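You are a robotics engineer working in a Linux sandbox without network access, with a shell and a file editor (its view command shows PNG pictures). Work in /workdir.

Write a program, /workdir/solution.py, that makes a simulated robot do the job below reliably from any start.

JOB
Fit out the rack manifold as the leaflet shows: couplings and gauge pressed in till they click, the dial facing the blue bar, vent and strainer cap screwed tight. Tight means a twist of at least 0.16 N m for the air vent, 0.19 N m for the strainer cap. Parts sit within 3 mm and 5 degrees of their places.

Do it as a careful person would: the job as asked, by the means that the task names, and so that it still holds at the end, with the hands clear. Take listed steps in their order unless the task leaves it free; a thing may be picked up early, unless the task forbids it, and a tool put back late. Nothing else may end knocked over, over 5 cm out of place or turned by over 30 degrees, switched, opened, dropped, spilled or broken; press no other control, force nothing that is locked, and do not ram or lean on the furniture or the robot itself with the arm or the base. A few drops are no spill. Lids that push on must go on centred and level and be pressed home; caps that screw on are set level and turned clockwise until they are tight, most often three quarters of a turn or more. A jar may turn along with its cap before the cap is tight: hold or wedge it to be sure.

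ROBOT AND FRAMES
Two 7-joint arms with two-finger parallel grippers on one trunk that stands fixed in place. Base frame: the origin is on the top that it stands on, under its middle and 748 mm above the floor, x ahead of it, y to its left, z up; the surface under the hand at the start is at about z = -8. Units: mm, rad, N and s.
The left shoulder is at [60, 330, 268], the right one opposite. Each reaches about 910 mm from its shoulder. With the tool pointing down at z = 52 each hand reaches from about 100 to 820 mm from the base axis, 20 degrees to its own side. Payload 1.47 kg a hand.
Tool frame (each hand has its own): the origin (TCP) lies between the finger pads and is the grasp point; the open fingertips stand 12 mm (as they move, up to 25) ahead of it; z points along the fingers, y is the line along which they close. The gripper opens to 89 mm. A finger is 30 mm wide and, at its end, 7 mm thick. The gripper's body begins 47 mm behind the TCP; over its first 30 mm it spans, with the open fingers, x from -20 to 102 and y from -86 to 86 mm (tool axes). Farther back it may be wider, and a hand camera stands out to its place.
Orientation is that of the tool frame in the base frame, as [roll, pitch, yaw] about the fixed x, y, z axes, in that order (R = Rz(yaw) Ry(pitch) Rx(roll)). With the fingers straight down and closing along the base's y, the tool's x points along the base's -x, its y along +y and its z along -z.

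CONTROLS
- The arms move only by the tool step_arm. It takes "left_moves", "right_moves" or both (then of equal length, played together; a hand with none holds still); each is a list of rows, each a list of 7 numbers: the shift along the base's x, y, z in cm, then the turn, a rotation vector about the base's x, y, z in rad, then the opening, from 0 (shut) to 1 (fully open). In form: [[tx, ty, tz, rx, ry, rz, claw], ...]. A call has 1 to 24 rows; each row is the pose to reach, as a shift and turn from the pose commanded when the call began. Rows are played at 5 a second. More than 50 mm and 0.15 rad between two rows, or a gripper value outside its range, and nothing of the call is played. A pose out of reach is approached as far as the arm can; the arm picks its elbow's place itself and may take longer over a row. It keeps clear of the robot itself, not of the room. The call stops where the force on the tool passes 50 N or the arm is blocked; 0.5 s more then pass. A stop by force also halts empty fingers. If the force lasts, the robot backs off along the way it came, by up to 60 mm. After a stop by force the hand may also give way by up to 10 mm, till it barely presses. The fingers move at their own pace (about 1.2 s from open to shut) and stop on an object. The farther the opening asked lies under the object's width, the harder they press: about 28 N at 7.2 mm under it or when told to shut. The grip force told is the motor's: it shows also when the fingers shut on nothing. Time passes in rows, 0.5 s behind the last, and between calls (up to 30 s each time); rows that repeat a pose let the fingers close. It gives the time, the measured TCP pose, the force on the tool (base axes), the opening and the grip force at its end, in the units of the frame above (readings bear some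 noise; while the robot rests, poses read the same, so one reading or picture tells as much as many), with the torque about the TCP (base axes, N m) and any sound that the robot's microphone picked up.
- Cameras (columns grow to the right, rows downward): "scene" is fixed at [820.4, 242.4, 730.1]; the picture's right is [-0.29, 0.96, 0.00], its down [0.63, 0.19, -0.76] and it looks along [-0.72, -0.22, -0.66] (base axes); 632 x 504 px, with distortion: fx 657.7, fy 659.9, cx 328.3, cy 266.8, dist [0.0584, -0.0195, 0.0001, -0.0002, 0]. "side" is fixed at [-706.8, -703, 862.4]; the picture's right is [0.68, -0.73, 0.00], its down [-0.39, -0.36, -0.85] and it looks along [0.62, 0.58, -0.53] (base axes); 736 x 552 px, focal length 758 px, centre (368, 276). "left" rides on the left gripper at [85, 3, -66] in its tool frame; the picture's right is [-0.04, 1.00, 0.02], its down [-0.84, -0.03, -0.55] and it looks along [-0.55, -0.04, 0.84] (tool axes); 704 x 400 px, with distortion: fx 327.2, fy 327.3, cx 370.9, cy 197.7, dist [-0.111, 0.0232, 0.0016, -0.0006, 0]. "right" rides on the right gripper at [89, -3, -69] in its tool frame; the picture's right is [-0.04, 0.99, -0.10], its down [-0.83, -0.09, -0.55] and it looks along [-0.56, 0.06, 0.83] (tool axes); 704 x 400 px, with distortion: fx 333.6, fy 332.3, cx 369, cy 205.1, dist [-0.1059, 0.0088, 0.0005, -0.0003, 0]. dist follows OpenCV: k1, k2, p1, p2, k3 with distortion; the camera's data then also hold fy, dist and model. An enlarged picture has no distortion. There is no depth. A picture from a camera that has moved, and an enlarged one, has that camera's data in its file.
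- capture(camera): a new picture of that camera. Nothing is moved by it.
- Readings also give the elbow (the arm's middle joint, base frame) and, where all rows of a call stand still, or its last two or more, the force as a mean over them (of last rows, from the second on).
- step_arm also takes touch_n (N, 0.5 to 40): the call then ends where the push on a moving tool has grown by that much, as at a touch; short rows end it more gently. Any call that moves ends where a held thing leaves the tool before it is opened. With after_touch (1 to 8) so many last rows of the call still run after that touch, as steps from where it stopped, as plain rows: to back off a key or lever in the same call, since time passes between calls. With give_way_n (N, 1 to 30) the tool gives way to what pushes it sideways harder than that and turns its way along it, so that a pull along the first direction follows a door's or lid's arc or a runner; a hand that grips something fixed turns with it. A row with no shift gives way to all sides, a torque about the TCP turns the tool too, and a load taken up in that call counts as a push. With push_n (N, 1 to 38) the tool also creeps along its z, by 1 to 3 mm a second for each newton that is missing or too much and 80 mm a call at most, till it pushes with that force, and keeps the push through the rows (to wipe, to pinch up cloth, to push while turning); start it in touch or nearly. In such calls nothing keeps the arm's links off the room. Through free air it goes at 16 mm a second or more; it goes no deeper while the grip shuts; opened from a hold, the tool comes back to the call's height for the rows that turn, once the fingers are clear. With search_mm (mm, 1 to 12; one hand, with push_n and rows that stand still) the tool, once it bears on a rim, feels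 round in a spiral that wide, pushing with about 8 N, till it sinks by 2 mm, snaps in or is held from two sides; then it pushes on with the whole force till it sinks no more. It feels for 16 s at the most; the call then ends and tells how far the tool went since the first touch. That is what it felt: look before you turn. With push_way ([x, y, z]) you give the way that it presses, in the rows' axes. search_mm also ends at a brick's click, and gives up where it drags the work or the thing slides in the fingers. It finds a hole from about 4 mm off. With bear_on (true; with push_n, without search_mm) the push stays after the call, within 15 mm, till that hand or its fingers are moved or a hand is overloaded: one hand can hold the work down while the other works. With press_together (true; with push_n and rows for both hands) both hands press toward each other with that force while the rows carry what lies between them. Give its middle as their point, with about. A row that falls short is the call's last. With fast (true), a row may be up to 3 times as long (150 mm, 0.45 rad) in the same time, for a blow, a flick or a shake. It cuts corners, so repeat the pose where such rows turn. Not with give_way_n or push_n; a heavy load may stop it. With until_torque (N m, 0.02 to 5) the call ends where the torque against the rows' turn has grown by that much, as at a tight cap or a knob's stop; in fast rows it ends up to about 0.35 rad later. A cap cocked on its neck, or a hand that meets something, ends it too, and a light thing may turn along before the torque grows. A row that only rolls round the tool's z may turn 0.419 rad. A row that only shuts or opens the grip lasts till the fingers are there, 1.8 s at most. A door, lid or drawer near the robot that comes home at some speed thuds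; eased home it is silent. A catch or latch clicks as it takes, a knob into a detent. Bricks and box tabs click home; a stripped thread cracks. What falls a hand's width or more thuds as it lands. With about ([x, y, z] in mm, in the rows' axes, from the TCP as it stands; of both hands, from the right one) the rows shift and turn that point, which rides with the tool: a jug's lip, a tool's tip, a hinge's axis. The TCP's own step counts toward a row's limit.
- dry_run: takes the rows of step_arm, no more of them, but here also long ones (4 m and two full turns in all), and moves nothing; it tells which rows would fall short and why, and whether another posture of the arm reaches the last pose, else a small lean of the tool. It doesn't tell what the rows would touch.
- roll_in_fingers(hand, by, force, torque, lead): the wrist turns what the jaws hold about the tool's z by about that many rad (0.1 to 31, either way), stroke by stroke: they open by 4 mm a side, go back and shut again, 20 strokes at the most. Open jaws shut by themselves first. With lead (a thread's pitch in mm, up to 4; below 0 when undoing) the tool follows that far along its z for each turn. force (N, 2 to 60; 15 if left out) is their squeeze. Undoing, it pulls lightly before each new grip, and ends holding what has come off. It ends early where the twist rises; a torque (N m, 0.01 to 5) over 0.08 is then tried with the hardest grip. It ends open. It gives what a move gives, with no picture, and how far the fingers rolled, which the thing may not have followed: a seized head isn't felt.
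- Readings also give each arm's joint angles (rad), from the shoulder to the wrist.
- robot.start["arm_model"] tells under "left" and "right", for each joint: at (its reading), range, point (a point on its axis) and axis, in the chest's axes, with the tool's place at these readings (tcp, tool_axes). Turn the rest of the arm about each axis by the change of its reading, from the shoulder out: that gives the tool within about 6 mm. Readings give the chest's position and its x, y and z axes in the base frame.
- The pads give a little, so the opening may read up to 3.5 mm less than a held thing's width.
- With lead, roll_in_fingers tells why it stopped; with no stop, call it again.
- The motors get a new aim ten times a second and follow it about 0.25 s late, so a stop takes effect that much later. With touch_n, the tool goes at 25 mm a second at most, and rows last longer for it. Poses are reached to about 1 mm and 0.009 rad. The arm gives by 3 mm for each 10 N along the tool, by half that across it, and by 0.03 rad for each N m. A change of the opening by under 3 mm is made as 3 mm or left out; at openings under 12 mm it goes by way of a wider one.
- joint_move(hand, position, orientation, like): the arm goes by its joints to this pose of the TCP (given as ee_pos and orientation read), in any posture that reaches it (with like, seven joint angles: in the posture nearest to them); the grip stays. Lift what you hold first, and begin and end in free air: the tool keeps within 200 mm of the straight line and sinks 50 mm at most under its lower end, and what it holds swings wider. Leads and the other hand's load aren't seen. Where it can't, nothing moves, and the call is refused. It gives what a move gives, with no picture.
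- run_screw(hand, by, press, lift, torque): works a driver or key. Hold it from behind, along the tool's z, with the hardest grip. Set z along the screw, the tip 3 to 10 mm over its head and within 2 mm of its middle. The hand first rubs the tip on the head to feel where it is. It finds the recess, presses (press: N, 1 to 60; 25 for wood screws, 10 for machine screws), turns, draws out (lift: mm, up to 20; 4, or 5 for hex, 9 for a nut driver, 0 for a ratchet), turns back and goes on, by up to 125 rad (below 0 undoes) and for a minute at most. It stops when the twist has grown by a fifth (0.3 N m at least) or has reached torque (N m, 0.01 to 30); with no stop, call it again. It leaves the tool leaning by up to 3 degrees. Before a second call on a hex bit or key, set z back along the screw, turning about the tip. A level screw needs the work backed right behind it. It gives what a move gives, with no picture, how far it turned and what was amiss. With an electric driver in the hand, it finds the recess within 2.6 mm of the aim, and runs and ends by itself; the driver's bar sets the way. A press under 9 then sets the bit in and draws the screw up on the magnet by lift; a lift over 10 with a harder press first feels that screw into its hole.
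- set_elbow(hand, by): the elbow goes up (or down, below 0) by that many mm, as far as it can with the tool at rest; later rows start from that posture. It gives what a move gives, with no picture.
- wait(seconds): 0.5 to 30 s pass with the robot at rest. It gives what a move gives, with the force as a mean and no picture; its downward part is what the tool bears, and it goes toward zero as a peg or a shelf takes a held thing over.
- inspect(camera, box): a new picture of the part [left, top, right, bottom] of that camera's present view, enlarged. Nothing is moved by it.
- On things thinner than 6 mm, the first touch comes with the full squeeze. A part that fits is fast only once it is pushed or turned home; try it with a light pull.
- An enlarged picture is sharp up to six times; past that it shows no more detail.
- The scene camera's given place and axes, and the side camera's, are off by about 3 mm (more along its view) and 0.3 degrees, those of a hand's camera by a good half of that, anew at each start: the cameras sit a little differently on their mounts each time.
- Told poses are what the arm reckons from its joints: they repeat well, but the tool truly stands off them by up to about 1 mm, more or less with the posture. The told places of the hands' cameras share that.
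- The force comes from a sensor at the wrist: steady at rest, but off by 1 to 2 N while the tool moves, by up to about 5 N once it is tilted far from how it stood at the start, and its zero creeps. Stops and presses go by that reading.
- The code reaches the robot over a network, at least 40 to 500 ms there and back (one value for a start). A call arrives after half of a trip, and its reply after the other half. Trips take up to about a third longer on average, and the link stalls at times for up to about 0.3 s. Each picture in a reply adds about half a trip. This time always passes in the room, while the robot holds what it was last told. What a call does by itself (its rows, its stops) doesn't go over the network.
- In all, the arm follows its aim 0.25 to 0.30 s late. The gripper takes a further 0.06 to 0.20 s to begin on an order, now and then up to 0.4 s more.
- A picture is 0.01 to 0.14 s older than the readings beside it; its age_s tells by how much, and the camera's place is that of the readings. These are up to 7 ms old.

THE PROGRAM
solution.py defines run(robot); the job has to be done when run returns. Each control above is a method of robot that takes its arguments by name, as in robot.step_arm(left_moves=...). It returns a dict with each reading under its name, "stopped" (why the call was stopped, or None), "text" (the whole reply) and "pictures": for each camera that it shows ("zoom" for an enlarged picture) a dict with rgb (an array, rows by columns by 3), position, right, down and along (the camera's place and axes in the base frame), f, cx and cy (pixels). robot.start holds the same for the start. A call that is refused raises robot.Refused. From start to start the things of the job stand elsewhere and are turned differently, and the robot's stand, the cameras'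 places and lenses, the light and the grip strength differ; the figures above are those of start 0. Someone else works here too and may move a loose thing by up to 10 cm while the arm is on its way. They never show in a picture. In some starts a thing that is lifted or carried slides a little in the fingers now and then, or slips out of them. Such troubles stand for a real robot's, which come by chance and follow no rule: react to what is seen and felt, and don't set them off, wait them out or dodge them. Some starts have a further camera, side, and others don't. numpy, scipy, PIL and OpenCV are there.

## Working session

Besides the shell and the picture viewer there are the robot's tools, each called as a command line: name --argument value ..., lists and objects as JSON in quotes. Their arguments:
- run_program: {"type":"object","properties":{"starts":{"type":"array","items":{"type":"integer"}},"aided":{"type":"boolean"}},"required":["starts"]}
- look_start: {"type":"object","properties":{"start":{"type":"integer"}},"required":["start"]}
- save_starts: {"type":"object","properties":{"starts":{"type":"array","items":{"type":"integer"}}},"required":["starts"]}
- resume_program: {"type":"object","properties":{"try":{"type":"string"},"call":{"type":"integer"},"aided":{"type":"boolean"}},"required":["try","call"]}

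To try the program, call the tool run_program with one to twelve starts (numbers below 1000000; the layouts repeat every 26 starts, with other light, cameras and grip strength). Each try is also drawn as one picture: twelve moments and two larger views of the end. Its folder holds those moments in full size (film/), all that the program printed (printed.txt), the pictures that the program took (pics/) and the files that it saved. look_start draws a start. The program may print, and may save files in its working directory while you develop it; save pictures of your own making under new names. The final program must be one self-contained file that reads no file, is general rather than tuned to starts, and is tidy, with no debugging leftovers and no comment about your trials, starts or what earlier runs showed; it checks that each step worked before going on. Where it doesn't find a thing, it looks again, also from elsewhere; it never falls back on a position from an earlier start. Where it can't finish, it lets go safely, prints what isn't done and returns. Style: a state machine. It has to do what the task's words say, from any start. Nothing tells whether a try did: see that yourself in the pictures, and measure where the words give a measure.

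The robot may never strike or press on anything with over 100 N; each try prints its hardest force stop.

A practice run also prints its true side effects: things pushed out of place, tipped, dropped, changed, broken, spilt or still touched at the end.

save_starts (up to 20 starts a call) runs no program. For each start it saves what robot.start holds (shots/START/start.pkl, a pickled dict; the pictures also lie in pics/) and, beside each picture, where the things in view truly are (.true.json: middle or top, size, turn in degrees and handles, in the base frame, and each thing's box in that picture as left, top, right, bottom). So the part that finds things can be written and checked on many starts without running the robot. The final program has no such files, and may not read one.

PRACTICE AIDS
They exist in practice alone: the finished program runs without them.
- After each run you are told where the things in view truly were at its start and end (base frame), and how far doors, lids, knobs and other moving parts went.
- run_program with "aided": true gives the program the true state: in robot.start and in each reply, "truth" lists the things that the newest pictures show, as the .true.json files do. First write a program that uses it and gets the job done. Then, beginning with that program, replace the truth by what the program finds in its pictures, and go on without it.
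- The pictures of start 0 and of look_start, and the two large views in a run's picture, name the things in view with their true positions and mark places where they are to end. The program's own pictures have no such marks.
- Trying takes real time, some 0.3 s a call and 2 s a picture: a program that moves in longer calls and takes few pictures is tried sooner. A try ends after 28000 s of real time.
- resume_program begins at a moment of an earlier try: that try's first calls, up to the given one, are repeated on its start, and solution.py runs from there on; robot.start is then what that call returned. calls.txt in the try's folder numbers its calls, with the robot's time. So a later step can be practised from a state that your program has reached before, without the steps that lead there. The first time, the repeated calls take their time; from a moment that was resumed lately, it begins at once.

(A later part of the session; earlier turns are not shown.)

```bash
cd /workdir && cat src/60_manifold.py src/65_parts.py
```

```text
# ----------------------------------------------------------------------------
# The manifold
# ----------------------------------------------------------------------------
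# Its frame lies on the bench: x runs along the bars toward the gauge's end, y toward the red bar.
# Each port: the middle and the radius of its mouth, at scale 1.
PORTS = {
    "red 1": (-100, 30, 60.5, 6.7), "red 2": (-50, 30, 60.5, 6.7), "red 3": (0, 30, 60.5, 6.7),
    "blue 1": (-100, -30, 60.5, 6.7), "blue 2": (-50, -30, 60.5, 6.7), "blue 3": (0, -30, 60.5, 6.7),
    "vent": (136, -30, 60.5, 6.1), "gauge": (104.3, 30, 60.5, 6.7), "well": (68, -30, 81.2, 13.0),
}


class Manifold:
    def __init__(self, x, y, z, yaw, scale):
        self.numbers = np.array([x, y, z, yaw, scale], float)
        self.pose, self.scale = pose_of(turn(yaw * UP), [x, y, z]), scale

    def at(self, points):
        return carry(self.pose, np.asarray(points, float) * self.scale)

    def mouth(self, port):
        return self.at(PORTS["well" if port in ("strainer", "cap") else port][:3])

    def coloured_solids(self):
        """The bars with their end caps, straps, feet and bosses, and the two holders that belong to it."""
        boxes = []
        for colour, v in (("red", 30), ("blue", -30)):
            boxes += [((-127, v - 18, 38), (163, v + 18, 44), "grey"), ((-127, v - 18, 0), (163, v + 18, 38), colour),
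                      ((-138, v - 19, 0), (-127, v + 19, 45), colour), ((163, v - 19, 0), (174, v + 19, 45), colour)]
        for u in (-76, 34):
            boxes += [((u - 5, -50, 0), (u + 5, 50, 46), "grey"), ((u - 11, -71, 0), (u + 11, 71, 9), "dark")]
        solids = [(Box(self.pose, *np.multiply(corners, self.scale)), colour) for *corners, colour in boxes]
        for name, (u, v, top, _) in PORTS.items():
            radius = self.scale * (17 if name == "well" else 12.5)
            solids.append((Drum(self.at([u, v, 30]), self.at([u, v, top]), radius), "grey"))
        for middle, half in (((-280, -19.5, 0), (73, 46, 16)), ((304, 30, 0), (60, 23, 16))):
            half = np.multiply(half, self.scale)
            solids.append((Box(self.pose, middle - half, middle + half), "dark"))
        return solids


def dark_spots(view, height):
    """Places on a level plane where the picture shows a small dark hole in a bright rim."""
    pitch = 1.25
    corners = view.on_level(view.size * [[0, 0], [1, 0], [0, 1], [1, 1]], height)[:, :2]
    low, high = (np.clip(bound, [-100, -850], [1050, 850]) for bound in (corners.min(0), corners.max(0)))
    if (high - low).min() < 100:
        return np.empty((0, 2))
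    places = lattice(low, high, pitch, height)
    grey = np.log(view.flat(view.grey, places, 255) + 25)
    rim = cv2.morphologyEx(grey, cv2.MORPH_CLOSE, disc(7))
    _, _, stats, centres = cv2.connectedComponentsWithStats(((rim - grey > 0.7) & (rim > 4.7)).astype(np.uint8))
    width, length, area = stats[:, 2:].T * [[pitch], [pitch], [pitch ** 2]]
    good = (np.minimum(width, length) > 7) & (np.maximum(width, length) < 19) & (area > 0.58 * width * length)
    return low + centres[good, ::-1] * pitch


def find_manifold(view, bench):
    """The manifold whose pattern of ports and end caps fits the picture best, and how well it does."""
    height = bench + PORTS["vent"][2]
    spots = dark_spots(view, height) @ [1, 1j]
    model = np.array([complex(u, v) for name, (u, v, _, _) in PORTS.items() if name != "well"])
    a, b = np.nonzero(~np.eye(len(spots), dtype=bool))
    warm, cool, _ = view.tones()
    red, blue = ramp(warm - np.maximum(cool, 0), 0.4, 0.7), ramp(cool, 0.2, 0.4) * ramp(cool - warm, 0.3, 0.6)
    best, best_score = None, 0.0
    for first, second in ((0, 5), (2, 3), (1, 7), (4, 6)):
        factor = (spots[b] - spots[a]) / (model[second] - model[first])
        fits = np.abs(np.abs(factor) - 1.03) < 0.14
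        for origin, stretch in zip((spots[a] - factor * model[first])[fits], factor[fits]):
            misses = np.abs((origin + stretch * model)[:, None] - spots).min(1)
            if (misses < 5).sum() < 5:
                continue
            guess = Manifold(origin.real, origin.imag, height - PORTS["vent"][2] * abs(stretch),
                             np.angle(stretch), abs(stretch))
            score = ramp(misses, 7, 3).sum()
            for shown, v in ((red, 30), (blue, -30)):
                for u in (-134, 171):
                    cap = guess.at([(u + du, v + dv, 45) for du in (-3, 0, 3) for dv in (-8, 8)])
                    score += sample(shown, view.project(cap)).max()
            if score > best_score:
                best, best_score = guess, score
    return best, best_score


def fit_circle(points):
    """Centre, radius and spread of a circle through level points; strays count little."""
    weights = np.ones(len(points))
    for _ in range(5):
        terms = np.c_[2 * points, np.ones(len(points))] * weights[:, None]
        *centre, rest = np.linalg.lstsq(terms, (points ** 2).sum(1) * weights, rcond=None)[0]
        radius = np.sqrt(max(rest + np.dot(centre, centre), 0))
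        misses = np.abs(norm(points - centre) - radius)
        weights = 1 / (1 + (misses / (0.1 + 2 * np.median(misses))) ** 2)
    return np.array(centre), radius, np.percentile(misses, 80)


def see_mouth(view, manifold, port):
    """Where the picture shows the middle of an empty port's mouth, on the mouth's level; or None."""
    centre, radius = manifold.mouth(port), PORTS[port][3] * manifold.scale
    ways = np.array([level(angle) for angle in around(36)])
    steps = np.linspace(0, radius + 7, 60)
    if not view.shows(centre + ways * (radius + 2), 2).all() or unit(view.eye - centre)[2] < 0.6:
        return None
    for _ in range(3):
        rays = sample(view.grey, view.project(centre + ways[:, None] * steps[:, None]))
        dark, bright = np.percentile(rays[:, steps < radius], 25), np.median(rays.max(1))
        edge = dark + 0.3 * (bright - dark)
        first = (rays > edge).argmax(1)
        rows = np.flatnonzero(first)
        if bright < 1.8 * dark + 20 or len(rows) < 27:
            return None
        before, after = rays[rows, first[rows] - 1], rays[rows, first[rows]]
        reach = steps[1] * (first[rows] - (after - edge) / (after - before))
        shift, found, spread = fit_circle(ways[rows, :2] * reach[:, None])
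        centre = centre + [*shift, 0]
    grain = view.depth(centre) / view.focal[0]
    good = abs(found - radius) < 0.8 + 0.8 * grain and spread < 0.2 + 0.25 * grain
    DBG.note("mouth", port=port, r=found / manifold.scale, spread=spread, grain=grain, good=good)  #DBG
    return centre if good and norm(centre - manifold.mouth(port)) < 7 else None


def correction_of(numbers):
    return pose_of(turn(numbers[3:]), numbers[:3])


def adjust(manifold, views, glimpses):
    """Fits the manifold and the true seat of each camera to the mouths that the pictures show.

    `glimpses` holds, for some views, the manifold as that view alone suggests it.
    Corrects the views; gives the manifold and the correction of each camera.
    """
    cameras = sorted({view.camera for view in views})
    doubt = np.array([[1.2, 1.2, 1.8, 0.003, 0.003, 0.003]]) * [[1 if camera in HANDS else 2] for camera in cameras]
    corrections = {}
    for _ in range(2):
        sights = []
        for view in views:
            seen = {port: see_mouth(view, glimpses.get(view, manifold), port) for port in PORTS}
            seen = {port: place for port, place in seen.items() if place is not None}
            if len(seen) >= 3:
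                sights.append((view, np.array([PORTS[port][:3] for port in seen]),
                               unit(carry(inverse(view.pose), list(seen.values())))))

        def misfit(numbers):
            guess, seats = Manifold(*numbers[:5]), numbers[5:].reshape(-1, 6)
            rows = [seats.ravel(), (numbers[:5] - manifold.numbers) / [20, 20, 20, 0.1, 0.1]]
            for view, mouths, rays in sights:
                k = cameras.index(view.camera)
                local = carry(inverse(view.told @ correction_of(seats[k] * doubt[k])), guess.at(mouths))
                miss = local - rays * norm(local)[:, None]
                noise = 0.12 + 0.25 * local[:, 2].mean() / view.focal[0]
                rows += [(miss - miss.mean(0)).ravel() / noise, miss.mean(0) / (0.15 + 0.001 * norm(local).mean())]
                view.miss = miss @ view.told[:3, :3].T; view.mouths = mouths  #DBG
            return np.concatenate(rows)

        start = np.r_[manifold.numbers, np.zeros(doubt.size)]
        numbers = least_squares(misfit, start, loss="soft_l1", f_scale=1.5, x_scale="jac", max_nfev=15).x
        manifold, glimpses = Manifold(*numbers[:5]), {}
        corrections = dict(zip(cameras, map(correction_of, numbers[5:].reshape(-1, 6) * doubt)))
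        for view in views:
            view.pose = view.told @ corrections[view.camera]
    return manifold, corrections
# ----------------------------------------------------------------------------
# The parts
# ----------------------------------------------------------------------------
# A part's frame lies at the end that goes into the port, with z along the part; a lying part has x upward.
@dataclass(frozen=True)
class Kind:
    """A kind of part. Lengths are in mm at the manifold's scale 1."""
    name: str
    sections: tuple  # from, to, radius and colour of each; the first is the one that it is spotted by
    side_grips: tuple  # for the lying part, the best first: where along it the pads take it, and its width there
    top_grip: tuple  # for the standing part: how far down the fingertips go, and its width there
    entry: float  # how deep it goes into its port without force
    travel: float  # how much deeper it is then pressed or screwed
    twist: float = 0.0  # N m; what it has to be screwed in with
    rests: tuple = ("lying", "standing")  # how it can rest on the bench, the likeliest first
    head: tuple = ()  # place, radius and thickness of a round head whose faces look along x

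    @property
    def length(self):
        return self.head[0] + self.head[1] if self.head else max(high for _, high, _, _ in self.sections)

    @property
    def girth(self):
        """Height of the lying part's axis."""
        return self.head[2] / 2 if self.head else max(radius for _, _, radius, _ in self.sections)


def coupling(colour):
    sections = ((27.5, 53.8, 10.9, colour), (0, 12.2, 6.3, "grey"), (12.2, 17.8, 10.8, "grey"),
                (17.8, 27.5, 9, "grey"), (50, 53.9, 7, None))
    return Kind(f"{colour} coupling", sections, tuple((along, 21.8) for along in (41, 34, 48, 25, 15, 8)), (32, 21.8), 6.4, 6.0)


RED, BLUE = coupling("red"), coupling("blue")
VENT = Kind("air vent", ((8, 42.2, 12, "brass"), (0, 8, 5.6, "brass"), (31, 42.2, 13.1, "brass"),
                         (42.2, 50, 4.6, "any")), ((33, 26), (27, 26), (20, 26), (40, 26), (12, 24)), (24, 26), 4.5, 4.0, 0.16)
STRAINER = Kind("strainer", ((31.5, 36.4, 11.4, "green"), (0, 31.5, 11.2, "any"), (36.4, 47.2, 4.5, "green")),
                ((34, 22.8), (20, 22.8), (8, 22.8)), (38.5, 9), 34, 0, 0, ("standing", "lying"))
CAP = Kind("strainer cap", ((-1.5, 23.7, 20.7, "dark"),), ((18, 41.4), (11, 41.4)), (8, 41.4), 1.5, 3.2, 0.19, ("standing", "lying"))
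GAUGE = Kind("gauge", ((12, 33, 7.4, "brass"), (0, 12, 6.3, "grey"), (12, 18.8, 9.6, "brass")),
             ((54.4, 44.2), (49, 44.2), (60, 44.2), (13, 19.2)), (50, 20.9), 11.4, 1.0, head=(54.4, 22.1, 20.9))
# The leaflet's steps, in their order.
STEPS = {"red 1": RED, "red 2": RED, "red 3": RED, "blue 1": BLUE, "blue 2": BLUE, "blue 3": BLUE,
         "strainer": STRAINER, "cap": CAP, "vent": VENT, "gauge": GAUGE}


class Part:
    def __init__(self, kind, scale, pose):
        self.kind, self.scale, self.pose = kind, scale, pose

    def at(self, along):
        return self.pose[:3, 3] + along * self.scale * self.pose[:3, 2]

    @property
    def centre(self):
        return self.at(self.kind.length / 2)

    @property
    def rest(self):
        return "standing" if self.pose[2, 2] > 0.7 else "lying"

    def placed(self, pose):
        return Part(self.kind, self.scale, pose)

    def coloured_solids(self, spare=0.0):
        """Its solids, each with its colour; with None where it mirrors the bench or merges with its shadow."""
        ends = spare / self.scale
        solids = [(Drum(self.at(low - ends), self.at(high + ends), radius * self.scale + spare), colour)
                  for low, high, radius, colour in self.kind.sections]
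        if self.kind.head:
            place, radius, thickness = self.kind.head
            faces, rim = ("grey", None) if self.rest == "lying" else (None, "grey")
            for colour, out in ((faces, 0.1), (rim, -0.1)):
                half = (thickness / 2 * self.scale + spare + out) * self.pose[:3, 0]
                head = Drum(self.at(place) - half, self.at(place) + half, radius * self.scale + spare - out)
                solids.append((head, colour))
        return solids

    def solids(self, spare=0.0):
        return [solid for solid, _ in self.coloured_solids(spare)]

    def balls(self):
        """Balls (x, y, z, radius) that roughly fill it."""
        kind = self.kind
        radius = min(kind.girth, kind.length / 2) - 1
        if kind.head or kind.girth > kind.length / 2:
            middle, reach = kind.head[:2] if kind.head else (kind.length / 2, kind.girth)
            ring = (reach - radius) * np.array([level(angle) for angle in around(8)])
            balls = [(*offset, radius) for offset in (ring[:, ::-1] if kind.head else ring) + middle * UP]
        else:
            balls = [(0, 0, along, radius) for along in np.linspace(21, kind.length - radius - 1, 4)]
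        if kind.length > 30:
            balls += [(0, 0, 6, 5), (0, 0, 21, 8)]
        balls = np.array(balls) * self.scale
        return np.c_[carry(self.pose, balls[:, :3]), balls[:, 3]]

    def collides_with(self, part):
        balls = part.balls()
        return clearance(self.solids(), balls[:, :3], balls[:, 3]) < -4


def resting(kind, scale, rest, place, angle, along):
    """A part at rest on the bench, with its point `along` straight above `place`."""
    if rest == "standing":
        return Part(kind, scale, pose_of(turn(angle * UP), place))
    foot = place + scale * (kind.girth * UP - along * level(angle))
    return Part(kind, scale, pose_of(axes_from(level(angle), UP), foot))


class Patch:
    """A square of a picture around a place, in which parts are drawn and compared with what it shows."""

    def __init__(self, view, cover, centre, reach, pitch):
        self.view, self.pitch = view, pitch
        self.step = pitch * view.focal[0] / view.depth(centre)
        half = int(reach / pitch)
        self.corner = view.project(centre) - half * self.step
        self.pixels = self.corner + self.step * np.indices((2 * half + 1,) * 2).T
        self.rays = view.rays(self.pixels)
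        column, row = np.moveaxis(np.clip(self.pixels.round(), 0, view.size - 1).astype(int), -1, 0)
        inside = ((self.pixels >= 0) & (self.pixels <= view.size - 1)).all(-1)
        self.cover = np.where(inside, cover.depth[row, column], 0)
        self.explained = {name: mask[row, column] for name, mask in cover.explains.items()}
        self.shown = {}

    def colour(self, name):
        if name not in self.shown:
            self.shown[name] = sample(self.view.colours[name], self.pixels) / 255
        return self.shown[name]

    def draw(self, part):
        """The part's depth at each point of the patch, and where it shows each of its colours."""
        solids, colours = zip(*part.coloured_solids())
        depths = np.array([solid.hit(self.view.eye, self.rays) for solid in solids])
        depth, front = depths.min(0), depths.argmin(0)
        return depth, {name: np.isfinite(depth) & (np.array(colours) == name)[front] for name in colours if name}

    def gain(self, part):
        """The area (square mm) that only the part explains, less the area where it is contradicted."""
        depth, drawn = self.draw(part)
        total = 0.0
        for name, mask in drawn.items():
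            votes = np.minimum(2 * self.colour(name) - 1, np.where(self.explained[name], 0.15, 1))
            total += votes[mask & (depth < self.cover)].sum() * (0.3 if name == "any" else 1)
        return total * self.pitch ** 2

    def judge(self, part):
        """The share of the part that is in view, how well its colours match, and how much clutter surrounds it."""
        depth, drawn = self.draw(part)
        seen, body = depth < self.cover, np.isfinite(depth)
        matches = [self.colour(name)[mask & seen].mean() + 0.2 * (name == "grey") for name, mask in drawn.items()
                   if (mask & seen).sum() > (0.5 if name == "any" else 0.12) * seen.sum()]
        away = ndimage.distance_transform_edt(~body) * self.pitch - 1.5 * self.pitch / self.step
        ring = (away > 1) & (away < 7)
        free = ring & np.isinf(self.cover)
        clutter = self.colour("any")[free].sum() / max(free.sum(), 0.5 * ring.sum(), 1)
        return seen.sum() / max(body.sum(), 1), min(matches, default=0.0), clutter

    def fit(self, part, move, doubt):
        """The part moved to where it matches best. `move` makes a pose of numbers, each good to about `doubt`."""
        depth, drawn = self.draw(part)
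        body = np.isfinite(depth)
        if not body.any():
            return part
        away, nearest = ndimage.distance_transform_edt(~body, return_indices=True)
        depth = depth[tuple(nearest)]
        coloured = np.any(list(drawn.values()), 0)[tuple(nearest)]
        weight = ramp(ndimage.gaussian_filter(coloured * 1.0, 1.4), 0.75, 1)
        used = (away < 5) & (weight > 0) & ~ndimage.binary_dilation(self.cover < depth, iterations=2)
        anchors = carry(inverse(part.pose), self.view.eye + self.rays[used] * depth[used, None])
        layers = [(ndimage.gaussian_filter(self.colour(name), 1.4),
                   ndimage.gaussian_filter(mask * 1.0, np.hypot(1.4, 0.6 / self.step))[used],
                   (weight * (mask | ~self.explained[name]))[used]) for name, mask in drawn.items()]

        def misfit(numbers):
            places = (self.view.project(carry(move(part, numbers * doubt), anchors)) - self.corner) / self.step
            return np.concatenate([(sample(shown, places) - wanted) * share for shown, wanted, share in layers]
                                  + [0.3 * numbers])

        numbers = least_squares(misfit, np.zeros(len(doubt)), method="lm", ftol=1e-3, xtol=1e-3, max_nfev=40).x
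        return part.placed(move(part, numbers * doubt))


def slide_on_bench(part, numbers):
    return shifted(turned(part.pose, numbers[2] * UP, part.centre), [*numbers[:2], 0])


def patch_for(view, cover, part, pitch):
    slant = norm(part.centre - view.eye) / view.depth(part.centre)
    reach = 1.1 * slant * part.scale * np.hypot(part.kind.length / 2, part.kind.girth)
    return Patch(view, cover, part.centre, reach + 8 + 4 * pitch, pitch)


def blots(view, cover, colour, area, bench):
    """The middles (pixels) of the unexplained blots of a colour that are very roughly of an area."""
    mask = ((view.colours[colour] > 127) & ~cover.explains[colour]).astype(np.uint8)
    _, _, stats, centres = cv2.connectedComponentsWithStats(cv2.morphologyEx(mask, cv2.MORPH_OPEN, disc(1)))
    places = view.on_level(centres, bench)
    shares = stats[:, 4] * (view.depth(places) / view.focal[0]) ** 2 / area
    return centres[(shares > 0.15) & (shares < 4) & (norm(places) < 1100)]


def spot_parts(view, cover, kind, scale, bench):
    """Guesses at parts of a kind: for each blot of its colour, the best pose for each way to rest."""
    low, high, radius, colour = kind.sections[0]
    marks = [(colour, (low + high) / 2, 2 * radius * max(high - low, 2 * radius), kind.rests)]
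    if kind.head:
        marks.append(("grey", kind.head[0], 2 * kind.head[1] * kind.head[2], ["standing"]))
    for colour, along, area, rests in marks:
        for pixel in blots(view, cover, colour, area, bench):
            patch = Patch(view, cover, view.on_level(pixel, bench + 15), 75, 2.5)
            if (patch.colour("any") * np.isinf(patch.cover)).mean() > 0.45:
                continue
            for rest in rests:
                angles = around(18) if rest == "lying" else around(6) / 2 if kind.head else [0]
                heights = [kind.girth] if rest == "lying" else [along] if kind.head else [along, high]
                places = [view.on_level(pixel, bench + height * scale) - height * scale * UP for height in heights]
                best = max((resting(kind, scale, rest, place, angle, along) for angle in angles for place in places),
                           key=patch.gain)
                if patch.gain(best) > (300 if colour in ("grey", "dark") else 0):
                    yield best


def confirm_part(view, cover, part, fixtures):
    """The part fitted to a picture, or None if the picture does not bear it out."""
    grain = view.depth(part.centre) / view.focal[0]
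    doubt = np.array([5, 5, 0.3 if part.rest == "lying" or part.kind.head else 0])
    for pitch in (2.2, 1.2, 0.7)[:2 if grain > 0.8 else 3]:
        patch = patch_for(view, cover, part, pitch)
        part = patch.fit(part, slide_on_bench, doubt)
    (in_view, match, clutter), gain, balls = patch.judge(part), patch.gain(part), part.balls()
    overlap = -clearance(fixtures, balls[:, :3], balls[:, 3])
    part.marks = in_view, match, clutter, gain, overlap  #DBG
    if DBG.off == "all": print("      ", view.n, part.kind.name, part.rest, part.centre, np.array(part.marks))  #DBG
    plain = in_view > 0.45 and match > 0.55 and clutter < 0.3 and gain > (400 if part.kind in (CAP, GAUGE) else 100)
    return part if plain and overlap < 2 + 1.5 * grain else None


def support(part, sights):
    """How well the pictures (each a view and its cover) bear a part out: the sum of their gains, and its match."""
    gains, matches = [], []
    for view, cover in sights:
        if view.shows(part.centre):
            patch = patch_for(view, cover, part, 1.5)
            in_view, match, _ = patch.judge(part)
            gains.append(patch.gain(part))
            matches += [match] if in_view > 0.6 else []
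    return sum(gains), np.mean(matches) if matches else None


def slip_seen(view, cover, part, tool):
    """How far a hand's camera sees a part off its place between the pads, and how well it matches there."""
    across = unit(np.cross(tool[:3, 1], part.centre - view.eye))

    def slide(held, numbers):
        return shifted(held.pose, numbers[0] * across)

    patch = Patch(view, cover, part.centre, 70, 1.5)
    found = max((part.placed(slide(part, [shift])) for shift in range(-16, 17, 4)),
                key=lambda guess: patch.gain(guess) - 4 * norm(guess.centre - part.centre))
    for pitch in (1.2, 0.6):
        patch = patch_for(view, cover, found, pitch)
        found = patch.fit(found, slide, np.array([3.0]))
    return (found.centre - part.centre) @ across, patch.judge(found)[1]


def dial_marks(view, gauge):
    """The share of the gauge's face toward a camera that is taken up by fine dark marks."""
    place, radius, thickness = gauge.kind.head
    side = np.sign((view.eye - gauge.at(place)) @ gauge.pose[:3, 0])
    grid = lattice([-radius, -radius], [radius, radius], 0.3, side * thickness / 2)
    face = view.flat(view.grey, gauge.at(place) + gauge.scale * grid[..., ::-1] @ gauge.pose[:3, :3].T)
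    face = np.log(cv2.GaussianBlur(face, (0, 0), 0.8) + 10)
    marks = cv2.morphologyEx(face, cv2.MORPH_BLACKHAT, disc(5)) > 0.2
    return marks[norm(grid[..., :2]) < 0.75 * radius].mean()
```

```bash
cd /workdir && cat src/70_room.py src/75_grips.py
```

```text
# ----------------------------------------------------------------------------
# What is known of the room
# ----------------------------------------------------------------------------
MAP_PITCH = 4.0
TALLEST_THING = 295.0
TALLEST_STRAY = 150.0


class Room:
    """The bench with the manifold, the parts and whatever else stands on it."""

    def __init__(self, rig):
        self.stand = stand_solids(rig.arms.values())
        self.plates = foot_plates(rig.arms.values())
        self.bench = -7.0
        self.manifold = None
        self.leaflet = []
        self.loose = []
        self.carried = []
        self.in_ports = {}
        self.cells = lattice([-400, -1100], [1100, 1100], MAP_PITCH, self.bench)
        self.bare = np.zeros(self.cells.shape[:2], bool)
        self.unknown = [Box(np.eye(4), [260, -2000, -50], [2000, 2000, TALLEST_THING]),
                        Box(np.eye(4), [-2000, -2000, -50], [2000, 2000, TALLEST_STRAY])]

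    def set_manifold(self, manifold):
        self.manifold = manifold
        self.cells[..., 2] = self.bench = manifold.pose[2, 3]

    def coloured_fixtures(self):
        return ([(solid, "any") for solid in self.stand + self.leaflet]
                + (self.manifold.coloured_solids() if self.manifold else []))

    def fixtures(self):
        return [solid for solid, _ in self.coloured_fixtures()]

    def cover(self, view, without=None):
        fitted = [item for part in self.in_ports.values() if part is not without for item in part.coloured_solids(2)]
        return Cover(view, self.coloured_fixtures() + fitted + [(plate, "dark") for plate in self.plates], self.bench)

    def things(self, without=None):
        """All that stands on the bench."""
        parts = [part for part in (*self.loose, *self.in_ports.values()) if part is not without]
        return self.fixtures() + self.unknown + [solid for part in parts for solid in part.solids(1.0)]

    def solids(self, without=None):
        """All that a hand has to keep clear of."""
        return self.things(without) + [Box(np.eye(4), [-2000, -2000, -500], [2000, 2000, self.bench])]

    def map_bench(self, view, cover):
        """Marks where a picture shows the bare bench."""
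        bright = view.tones()[2] > view.bench_tones[2] - 0.8
        shown = (view.colours["bench"] > 200) & bright & np.isinf(cover.depth)
        self.bare |= view.flat(cv2.erode(shown.astype(np.uint8), disc(1)), self.cells) > 0

    def is_bare(self, places):
        return sample(self.bare * 1.0, (places - self.cells[0, 0])[..., 1::-1] / MAP_PITCH) > 0.5

    def find_leaflet(self):
        """The leaflet leans back from the longest straight edge that ends the bare bench behind the red bar."""
        grid = lattice([-600, 60], [600, 420], MAP_PITCH, 0)
        edges = []
        for angle in np.arange(-0.4, 0.4, 0.02):
            frame = turned(self.manifold.pose, angle * UP)
            bare = self.is_bare(carry(frame, grid))
            blocked = ndimage.uniform_filter1d(bare * 1.0, 25, axis=1, origin=-12) < 0.1
            counts = (bare[:, :-27] & ~bare[:, 2:-25] & blocked[:, 2:-25]).sum(0)
            column = int(counts.argmax())
            edges.append((counts[column], frame, column, ndimage.binary_closing(~bare[:, column + 4], iterations=2)))
        count, frame, column, covered = max(edges, key=lambda edge: edge[0])
        DBG.log("leaflet", count * MAP_PITCH, grid[0, column, 1])  #DBG
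        if count * MAP_PITCH > 200:
            runs = ndimage.label(covered)[0]
            ends = grid[runs == np.bincount(runs)[1:].argmax() + 1, 0, 0][[0, -1]]
            width = min(np.ptp(ends), 480)
            face = frame @ pose_of(turn(-np.radians(30) * EX), [0, grid[0, column, 1], 0])
            self.leaflet = [Box(face, [ends[0] - 6, -3, -60], [ends[1] + 6, 0.4 * width, 0.74 * width + 10])]

    def footprint(self, solids, spare):
        """The cells that lie under or near the solids."""
        marked = np.zeros(self.bare.shape, np.uint8)
        for solid in solids:
            low, high = ((solid.centre + side * solid.extent - self.cells[0, 0]) / MAP_PITCH for side in (-1, 1))
            window = tuple(slice(max(int(low[k]), 0), max(int(high[k]) + 2, 0)) for k in (0, 1))
            for height in (0, 10, 30, 55, 95):
                marked[window] |= solid.distance(self.cells[window] + height * UP) < MAP_PITCH / 2
        return cv2.dilate(marked, disc(int(spare / MAP_PITCH))) > 0

    def map_unknown(self):
        """Takes all that is neither known nor seen to be bare for an obstacle; the wider, the taller."""
        unknown = (~self.bare & ~self.footprint(self.fixtures() + self.plates, 24)).astype(np.uint8)
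        self.unknown = []
        for radius, height in ((2, 60), (7, TALLEST_STRAY if self.leaflet else TALLEST_THING)):
            marked = cv2.morphologyEx(unknown, cv2.MORPH_OPEN, disc(radius)) > 0
            self.unknown.append(Heap(marked, self.cells[0, 0], MAP_PITCH, self.bench + height))

    def seated(self, port, angle=0.0):
        """A part as it stands in its port before it is fastened."""
        kind, scale = STEPS[port], self.manifold.scale
        return Part(kind, scale, pose_of(turn(angle * UP), self.manifold.mouth(port) - kind.entry * scale * UP))

    def forget(self, part):
        self.loose, self.carried = ([known for known in parts if known is not part] for parts in (self.loose, self.carried))
        self.in_ports = {port: known for port, known in self.in_ports.items() if known is not part}

    def lacking(self, kind):
        """How many parts of a kind are not accounted for."""
        known = [*self.loose, *self.in_ports.values(), *self.carried]
        return list(STEPS.values()).count(kind) - sum(part.kind is kind for part in known)

    def note_parts(self, sights, wanted=None):
        """Brings the list of loose parts up to date with pictures, each a view and its cover.

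        Gives the parts that they show. Parts of the kind `wanted` are looked for even if none is lacking.
        """
        fixtures = self.fixtures()
        matches = {part: support(part, sights)[1] for part in self.loose}
        self.loose = [part for part, match in matches.items() if match is None or match > 0.3]
        kinds = [kind for kind in dict.fromkeys(STEPS.values()) if kind is wanted or self.lacking(kind) > 0]
        candidates = []
        for view, cover in sights:
            guesses = [part for part in self.loose if view.shows(part.centre)]
            guesses += [guess for kind in kinds for guess in spot_parts(view, cover, kind, self.manifold.scale, self.bench)
                        if norm(guess.centre - self.manifold.pose[:3, 3]) < 700]
            for guess in guesses:
                part = confirm_part(view, cover, guess, fixtures)
                gain, match = support(part, sights) if part else (0, 0)
                if gain > 0 and (match is None or match > 0.5):
                    likely = guess in self.loose or part.rest == part.kind.rests[0]
                    candidates.append((gain * (1 if likely else 0.75), part))
        shown = []
        for _, part in sorted(candidates, key=lambda candidate: -candidate[0]):
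            sight = (part.centre - sights[0][0].eye)[None]
            hidden = len(sights) == 1 and any(np.isfinite(solid.hit(sights[0][0].eye, sight)[0])
                                              for better in shown for solid in better.solids())
            if hidden or any(part.collides_with(better) for better in shown):
                continue
            same = [known for known in self.loose if known not in shown and (
                norm(known.centre - part.centre) < 32 if known.kind is part.kind else known.collides_with(part))]
            if same or self.lacking(part.kind) > 0:
                known = min(same, key=lambda known: norm(known.centre - part.centre), default=part)
                known.kind, known.pose = part.kind, part.pose
                known.marks = part.marks  #DBG
                self.loose += [] if same else [part]
                shown.append(known)
        self.bare |= self.footprint([solid for part in shown for solid in part.solids()], 16)
        return shown

    def take_in(self, views, wanted=None):
        """Learns from pictures of the same moment. Gives the loose parts that they show."""
        sights = [(view, self.cover(view)) for view in views]
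        shown = self.note_parts(sights, wanted)
        for sight in sights:
            self.map_bench(*sight)
        self.map_unknown()
        return shown
# ----------------------------------------------------------------------------
# Choice of grips, hands and resting places
# ----------------------------------------------------------------------------
BENCH_GAP = 1.5  # between the fingers and the bench, in a grip on a lying part
LIFT = 70.0
NO_WAY_ON = 30.0  # the cost of a resting place from which no hand can take a part to its port


@dataclass
class Grip:
    hold: np.ndarray  # the tool's pose in the part's frame
    width: float
    cost: float

    def lowest(self, axis, spare=0.0):
        """How far the fingertips come down along an axis of the part's frame."""
        corners = [(x, side * ((self.width + spare) / 2 + 7), tip_reach(self.width))
                   for x in (-PAD_HALF_WIDTH, PAD_HALF_WIDTH) for side in (-1, 1)]
        return (carry(self.hold, corners) @ axis).min()

    @property
    def leaves_foot_free(self):
        return self.hold[2, 2] < 0.1 and self.lowest(UP) > 6


def pinches(part):
    """Where a lying part can be pinched: the point, the closing line, the width, and a cost."""
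    kind, found = part.kind, []
    for rank, (along, width) in enumerate(kind.side_grips):
        rolls = (0,) if kind.head else (0, -0.22, 0.22)
        found += [(along * UP, turn(roll * UP) @ EY, width, 0.25 * rank + 3 * abs(roll)) for roll in rolls]
    if kind.head:
        ways = [(kind.head[0], turn(angle * EX) @ EY, 2 * kind.head[1]) for angle in (-0.5, -0.25, 0.25, 0.5)]
        found += [(along * UP, line, width, 0.3 + abs(line[2])) for along, line, width in ways]
    else:
        found += [(kind.length / 2 * UP + aside * EY, UP, kind.length, 1 + abs(aside) / 10) for aside in (0, -5, 5, -9, 9)]
    return [(point * part.scale, line, width * part.scale, cost) for point, line, width, cost in found]


def side_grips(part):
    """Grips on a lying part, as deep as the bench allows, with the pinch in the middle of the pads' low end."""
    grips = []
    for point, line, width, cost in pinches(part):
        down, across = unit(line * line[0] - EX), unit(np.cross(EX, line))
        for lean in np.radians([0, 20, -20, 35, -35, 45, -45, 55, -55, 64, -64]):
            way = np.cos(lean) * down + np.sin(lean) * across
            for side in (-1, 1):
                grip = Grip(pose_of(axes_from(way, np.cross(side * line, way)), point), width,
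                            cost + 0.2 * abs(lean) + 2 * max(abs(lean) - 1, 0))
                depth = (part.kind.girth * part.scale - BENCH_GAP + grip.lowest(EX, 12)) / -down[0]
                corner = tip_reach(width) * way + depth * down
                edge = np.cos(lean) * across - np.sin(lean) * down
                cuts = [corner + end * PAD_HALF_WIDTH * edge for end in (-1, 1)]
                cuts = [cut - (way if cut @ down > 0 else edge) * (cut @ down) / ((way if cut @ down > 0 else edge) @ down)
                        for cut in cuts]
                grip.hold[:3, 3] += depth * down - np.mean(cuts, 0)
                if norm(cuts[1] - cuts[0]) > 2 * abs(point[1]) + 7:
                    grips.append(grip)
    return grips


def top_grip(part, angle, lean=0.0, shallow=False):
    """A grip on a standing part from above; the more it leans, the nearer to the pads' low corner."""
    low, width = np.multiply(part.kind.top_grip, part.scale)
    low = max(low, part.scale * part.kind.length - 7) if shallow else low
    axes = turn(angle * UP) @ turn(lean * EY) @ axes_from(-UP, EX)
    aside = np.clip(50 * lean, -10, 10)
    height = low + (PAD_HALF_WIDTH - abs(aside)) * abs(np.sin(lean)) * (not shallow)
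    return Grip(pose_of(axes, height * UP - axes @ [aside, 0, tip_reach(width)]), width, 2.5 * abs(lean) + 2 * shallow)


def top_angles(part):
    return around(2) + np.pi / 2 if part.kind.head else around(16)


def grips_on(part):
    """The grips on a part as it rests, the cheapest first."""
    if part.rest == "lying":
        grips = side_grips(part)
    else:
        grips = [top_grip(part, angle, lean, shallow) for angle in top_angles(part)
                 for lean in (0, -0.2, 0.2, -0.5, 0.5, -0.8, 0.8)
                 for shallow in (False, True)[:2 if part.kind in (RED, BLUE) else 1]]
    return sorted(grips, key=lambda grip: grip.cost)


@dataclass
class Approach:
    """A pose of a hand, and the posture from which it comes straight down onto it."""
    hand: str
    pose: np.ndarray
    posture: np.ndarray
    lift: float
    opening: float
    cost: float
    index: int  # of the pose among those that were offered
    grip: Grip = None

    @property
    def above(self):
        return shifted(self.pose, self.lift * UP)


@dataclass
class Plan:
    part: Part
    pick: Approach
    port: str  # None where the part is first to be put down elsewhere
    cost: float


def cheapest(options):
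    return min(filter(None, options), key=lambda option: option.cost, default=None)


class Tactics:
    def __init__(self, rig, room):
        self.rig, self.room = rig, room
        self.failed = []

    def approaches(self, hand, poses, opening, without, costs=0.0, lift=LIFT, enough=np.inf):
        """The best approach to each of the poses that the hand can reach, the cheapest first."""
        poses = np.reshape(poses, (-1, 4, 4))
        planner = Planner(self.rig, hand, self.room.solids(without), opening, other_parked=True)
        gaps = Planner(self.rig, hand, self.room.things(without), opening).tool_gap(poses, 12.0)
        costs = costs + 2 * ramp(gaps, 4, 0) + ramp(gaps, 12, 0)
        for failed in self.failed:
            alike = (norm((poses - failed.pose)[:, :3, 3]) < 12) & (norm(turn_between(poses, failed.pose)) < 0.3)
            costs = costs + 2.0 * alike * (failed.hand == hand)
        untried = [k for k in np.argsort(costs) if gaps[k] > 0]
        found = {}
        while untried and len(found) < enough:
            batch, untried = np.array(untried[:32]), untried[32:]
            index, postures, cost = planner.reach(poses[batch], lift)
            index, cost = batch[index], cost + planner.effort(postures) + costs[batch[index]]
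            for k in np.argsort(cost):
                found.setdefault(index[k], Approach(hand, poses[index[k]], postures[k], lift, opening, cost[k], index[k]))
        return sorted(found.values(), key=lambda approach: approach.cost)

    def picks(self, part, grips, hands=HANDS):
        """Some good approaches that take a part by one of the grips, the cheapest first."""
        found = {}
        for hand in hands:
            for width in {grip.width for grip in grips}:
                alike = [grip for grip in grips if grip.width == width]
                for spare, cost in ((17, 0.0), (8, 1.2)):
                    for approach in self.approaches(hand, [part.pose @ grip.hold for grip in alike], width + spare, part,
                                                    [grip.cost + cost for grip in alike], enough=6):
                        approach.grip = alike[approach.index]
                        key = hand, width, approach.index
                        found[key] = cheapest([found.get(key), approach])
        return sorted(found.values(), key=lambda pick: pick.cost)

    def depth(self, part, grip):
        """How deep a part is led into its port before the hand lets go."""
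        return min(part.kind.entry * part.scale, grip.lowest(UP) - 2)

    def insertions(self, hand, part, grip, port):
        """The approaches that set a held part into its port."""
        seat = self.room.manifold.mouth(port) - self.depth(part, grip) * UP
        angles = self.room.manifold.numbers[3] + around(16)
        poses = [pose_of(turn(angle * UP), seat) @ grip.hold for angle in angles]
        return self.approaches(hand, poses, grip.width + 10, part, 0.6 * ramp(grip.hold[2, 2], -0.6, 0))

    def direct(self, part, port):
        """The best plan in which one hand takes the part and sets it into its port; or None."""
        best = None
        grips = [grip for grip in grips_on(part) if grip.leaves_foot_free]
        for hand in HANDS:
            for pick in self.picks(part, grips, [hand])[:8]:
                if not best or pick.cost + 0.8 < best.cost:
                    insertion = cheapest(self.insertions(hand, part, pick.grip, port))
                    best = cheapest([best, insertion and Plan(part, pick, port, pick.cost + insertion.cost)])
        return best

    def from_above(self, part, grips, opening):
        found = []
        for hand in HANDS:
            found += self.approaches(hand, [part.pose @ grip.hold for grip in grips], opening, part,
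                                     [grip.cost for grip in grips], lift=50.0)
        for approach in found:
            approach.grip = grips[approach.index]
        return sorted(found, key=lambda approach: approach.cost)

    def grasps_in_port(self, part, spare):
        """The approaches of either hand that take a part which stands in its port."""
        grips = [top_grip(part, angle) for angle in top_angles(part)]
        return self.from_above(part, grips, grips[0].width + spare)

    def presses(self, part):
        """The approaches of either hand that set the shut fingertips on a part which stands in its port."""
        place = (part.kind.length * part.scale + tip_reach(0)) * UP
        return self.from_above(part, [Grip(pose_of(axes_from(-UP, level(angle)), place), 0, 0) for angle in top_angles(part)], 0)

    def free_roll(self, approach, part):
        """How far the hand can turn about the vertical from the pose of an approach: clockwise, and the other way."""
        planner = Planner(self.rig, approach.hand, self.room.solids(part), approach.opening, other_parked=True)
        joints = planner.arm.solve(approach.pose[None], approach.posture[None])[0]
        angles = np.arange(0, 6.2, 0.05)
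        ranges = []
        for way in (1, -1):
            postures = joints + way * planner.arm.sense * angles[:, None] * np.eye(7)[6]
            clear = (planner.gap(postures) > 0) & (np.abs(postures[:, 6]) < planner.arm.high[6] - 0.25)
            ranges.append(angles[max(np.argmin(clear) - 1, 0)])
        return ranges

    def turns_in_port(self, part, angle):
        """Approaches, each with the turn (clockwise) that takes a part in its port nearest to `angle`; the best first."""
        options = []
        for approach in self.grasps_in_port(part, 18):
            ahead, back = self.free_roll(approach, part)
            for wanted in (angle, angle - 2 * np.pi * np.sign(angle)):
                possible = np.clip(wanted, -back, ahead)
                options.append((approach.cost + 0.3 * abs(wanted) + 6 * abs(wanted - possible) ** 0.5, approach, possible))
        return [option[1:] for option in sorted(options, key=lambda option: option[0])]

    def free_places(self, part, count=8):
        """Roomy places on the bench within easy reach, well apart from each other."""
        room = self.room
        places = room.cells[::5, ::5][room.bare[::5, ::5]]
        spans = np.array([norm((places - arm.shoulder)[:, :2]) for arm in self.rig.arms.values()])
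        space = clearance(room.things(part) + room.plates, (places + 5 * UP)[:, None], 0.0, 110.0)
        merit = np.where(space > 50, space - 0.15 * np.abs(spans - 450).sum(0), -np.inf)
        found = []
        while len(found) < count and np.isfinite(merit.max()):
            found.append(places[merit.argmax()])
            merit[norm(places - found[-1]) < 90] = -np.inf
        return found

    def rests(self, part, rest):
        """The part as it could be put down at free places, and what it would cost to take it on to its port."""
        port = next(port for port, kind in STEPS.items() if kind is part.kind and port not in self.room.in_ports)
        rests = [resting(part.kind, part.scale, rest, place, angle, part.kind.length / 2)
                 for place in self.free_places(part) for angle in around(8)]
        onward = np.full(len(rests), NO_WAY_ON)
        grips = [top_grip(part, np.pi / 2, lean) for lean in (0, -0.5, 0.5)]
        if rest == "lying":
            grips = [grip for grip in side_grips(part) if grip.hold[2, 2] < -0.5 and grip.hold[0, 0] > 0][:2]
        for hand in HANDS:
            for grip in grips:
                insertions = self.insertions(hand, part, grip, port) if grip.cost + 3 < onward.min() else []
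                poses = [rested.pose @ grip.hold for rested in rests] if insertions else []
                for approach in self.approaches(hand, poses, grip.width + 40, part, grip.cost) if poses else []:
                    onward[approach.index] = min(onward[approach.index], approach.cost + insertions[0].cost)
        return rests, onward

    def put_downs(self, hand, part, grip, rests, onward):
        return self.approaches(hand, [rest.pose @ grip.hold for rest in rests], grip.width + 17, part, onward, enough=1)

    def relay(self, part):
        """The best plan in which the part is put down where it is easier to take; or None."""
        picks = self.picks(part, grips_on(part))[:8]
        rests = self.rests(part, part.rest) if picks else None
        best = None
        for pick in picks:
            if not best or best.cost > NO_WAY_ON:
                down = cheapest(self.put_downs(pick.hand, part, pick.grip, *rests))
                best = cheapest([best, down and Plan(part, pick, None, pick.cost + down.cost)])
        return best

    def plan_for(self, port):
        """The plan that brings a part to a port, or to a better place, or takes another one out of its way; or None."""
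        parts = [part for part in self.room.loose if part.kind is STEPS[port]]
        best = cheapest(self.direct(part, port) for part in parts)
        if not best or best.cost > 6:
            best = cheapest([best, *map(self.relay, parts)])
        spans = {near: min(norm(near.centre - part.centre) for part in parts) for near in self.room.loose}
        for near in sorted(spans, key=spans.get):
            if not best and 0 < spans[near] < 130:
                best = self.relay(near)
        return best

    def will_be_hemmed_in(self, part):
        """Whether a loose part will be much harder to take once the ports before its own are filled."""
        last = max(index for index, kind in enumerate(STEPS.values()) if kind is part.kind)
        costs = []
        for filled in (list(STEPS)[:last], []):
            room = copy(self.room)
            room.loose, room.in_ports = [part], {port: room.seated(port) for port in filled}
            costs.append(min((pick.cost for pick in Tactics(self.rig, room).picks(part, grips_on(part))), default=np.inf))
            if costs[0] < 4:
                return False
        DBG.log("HEMMED", part.kind.name, part.centre, np.array(costs))  #DBG
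        return costs[0] > costs[1] + 1.5
```

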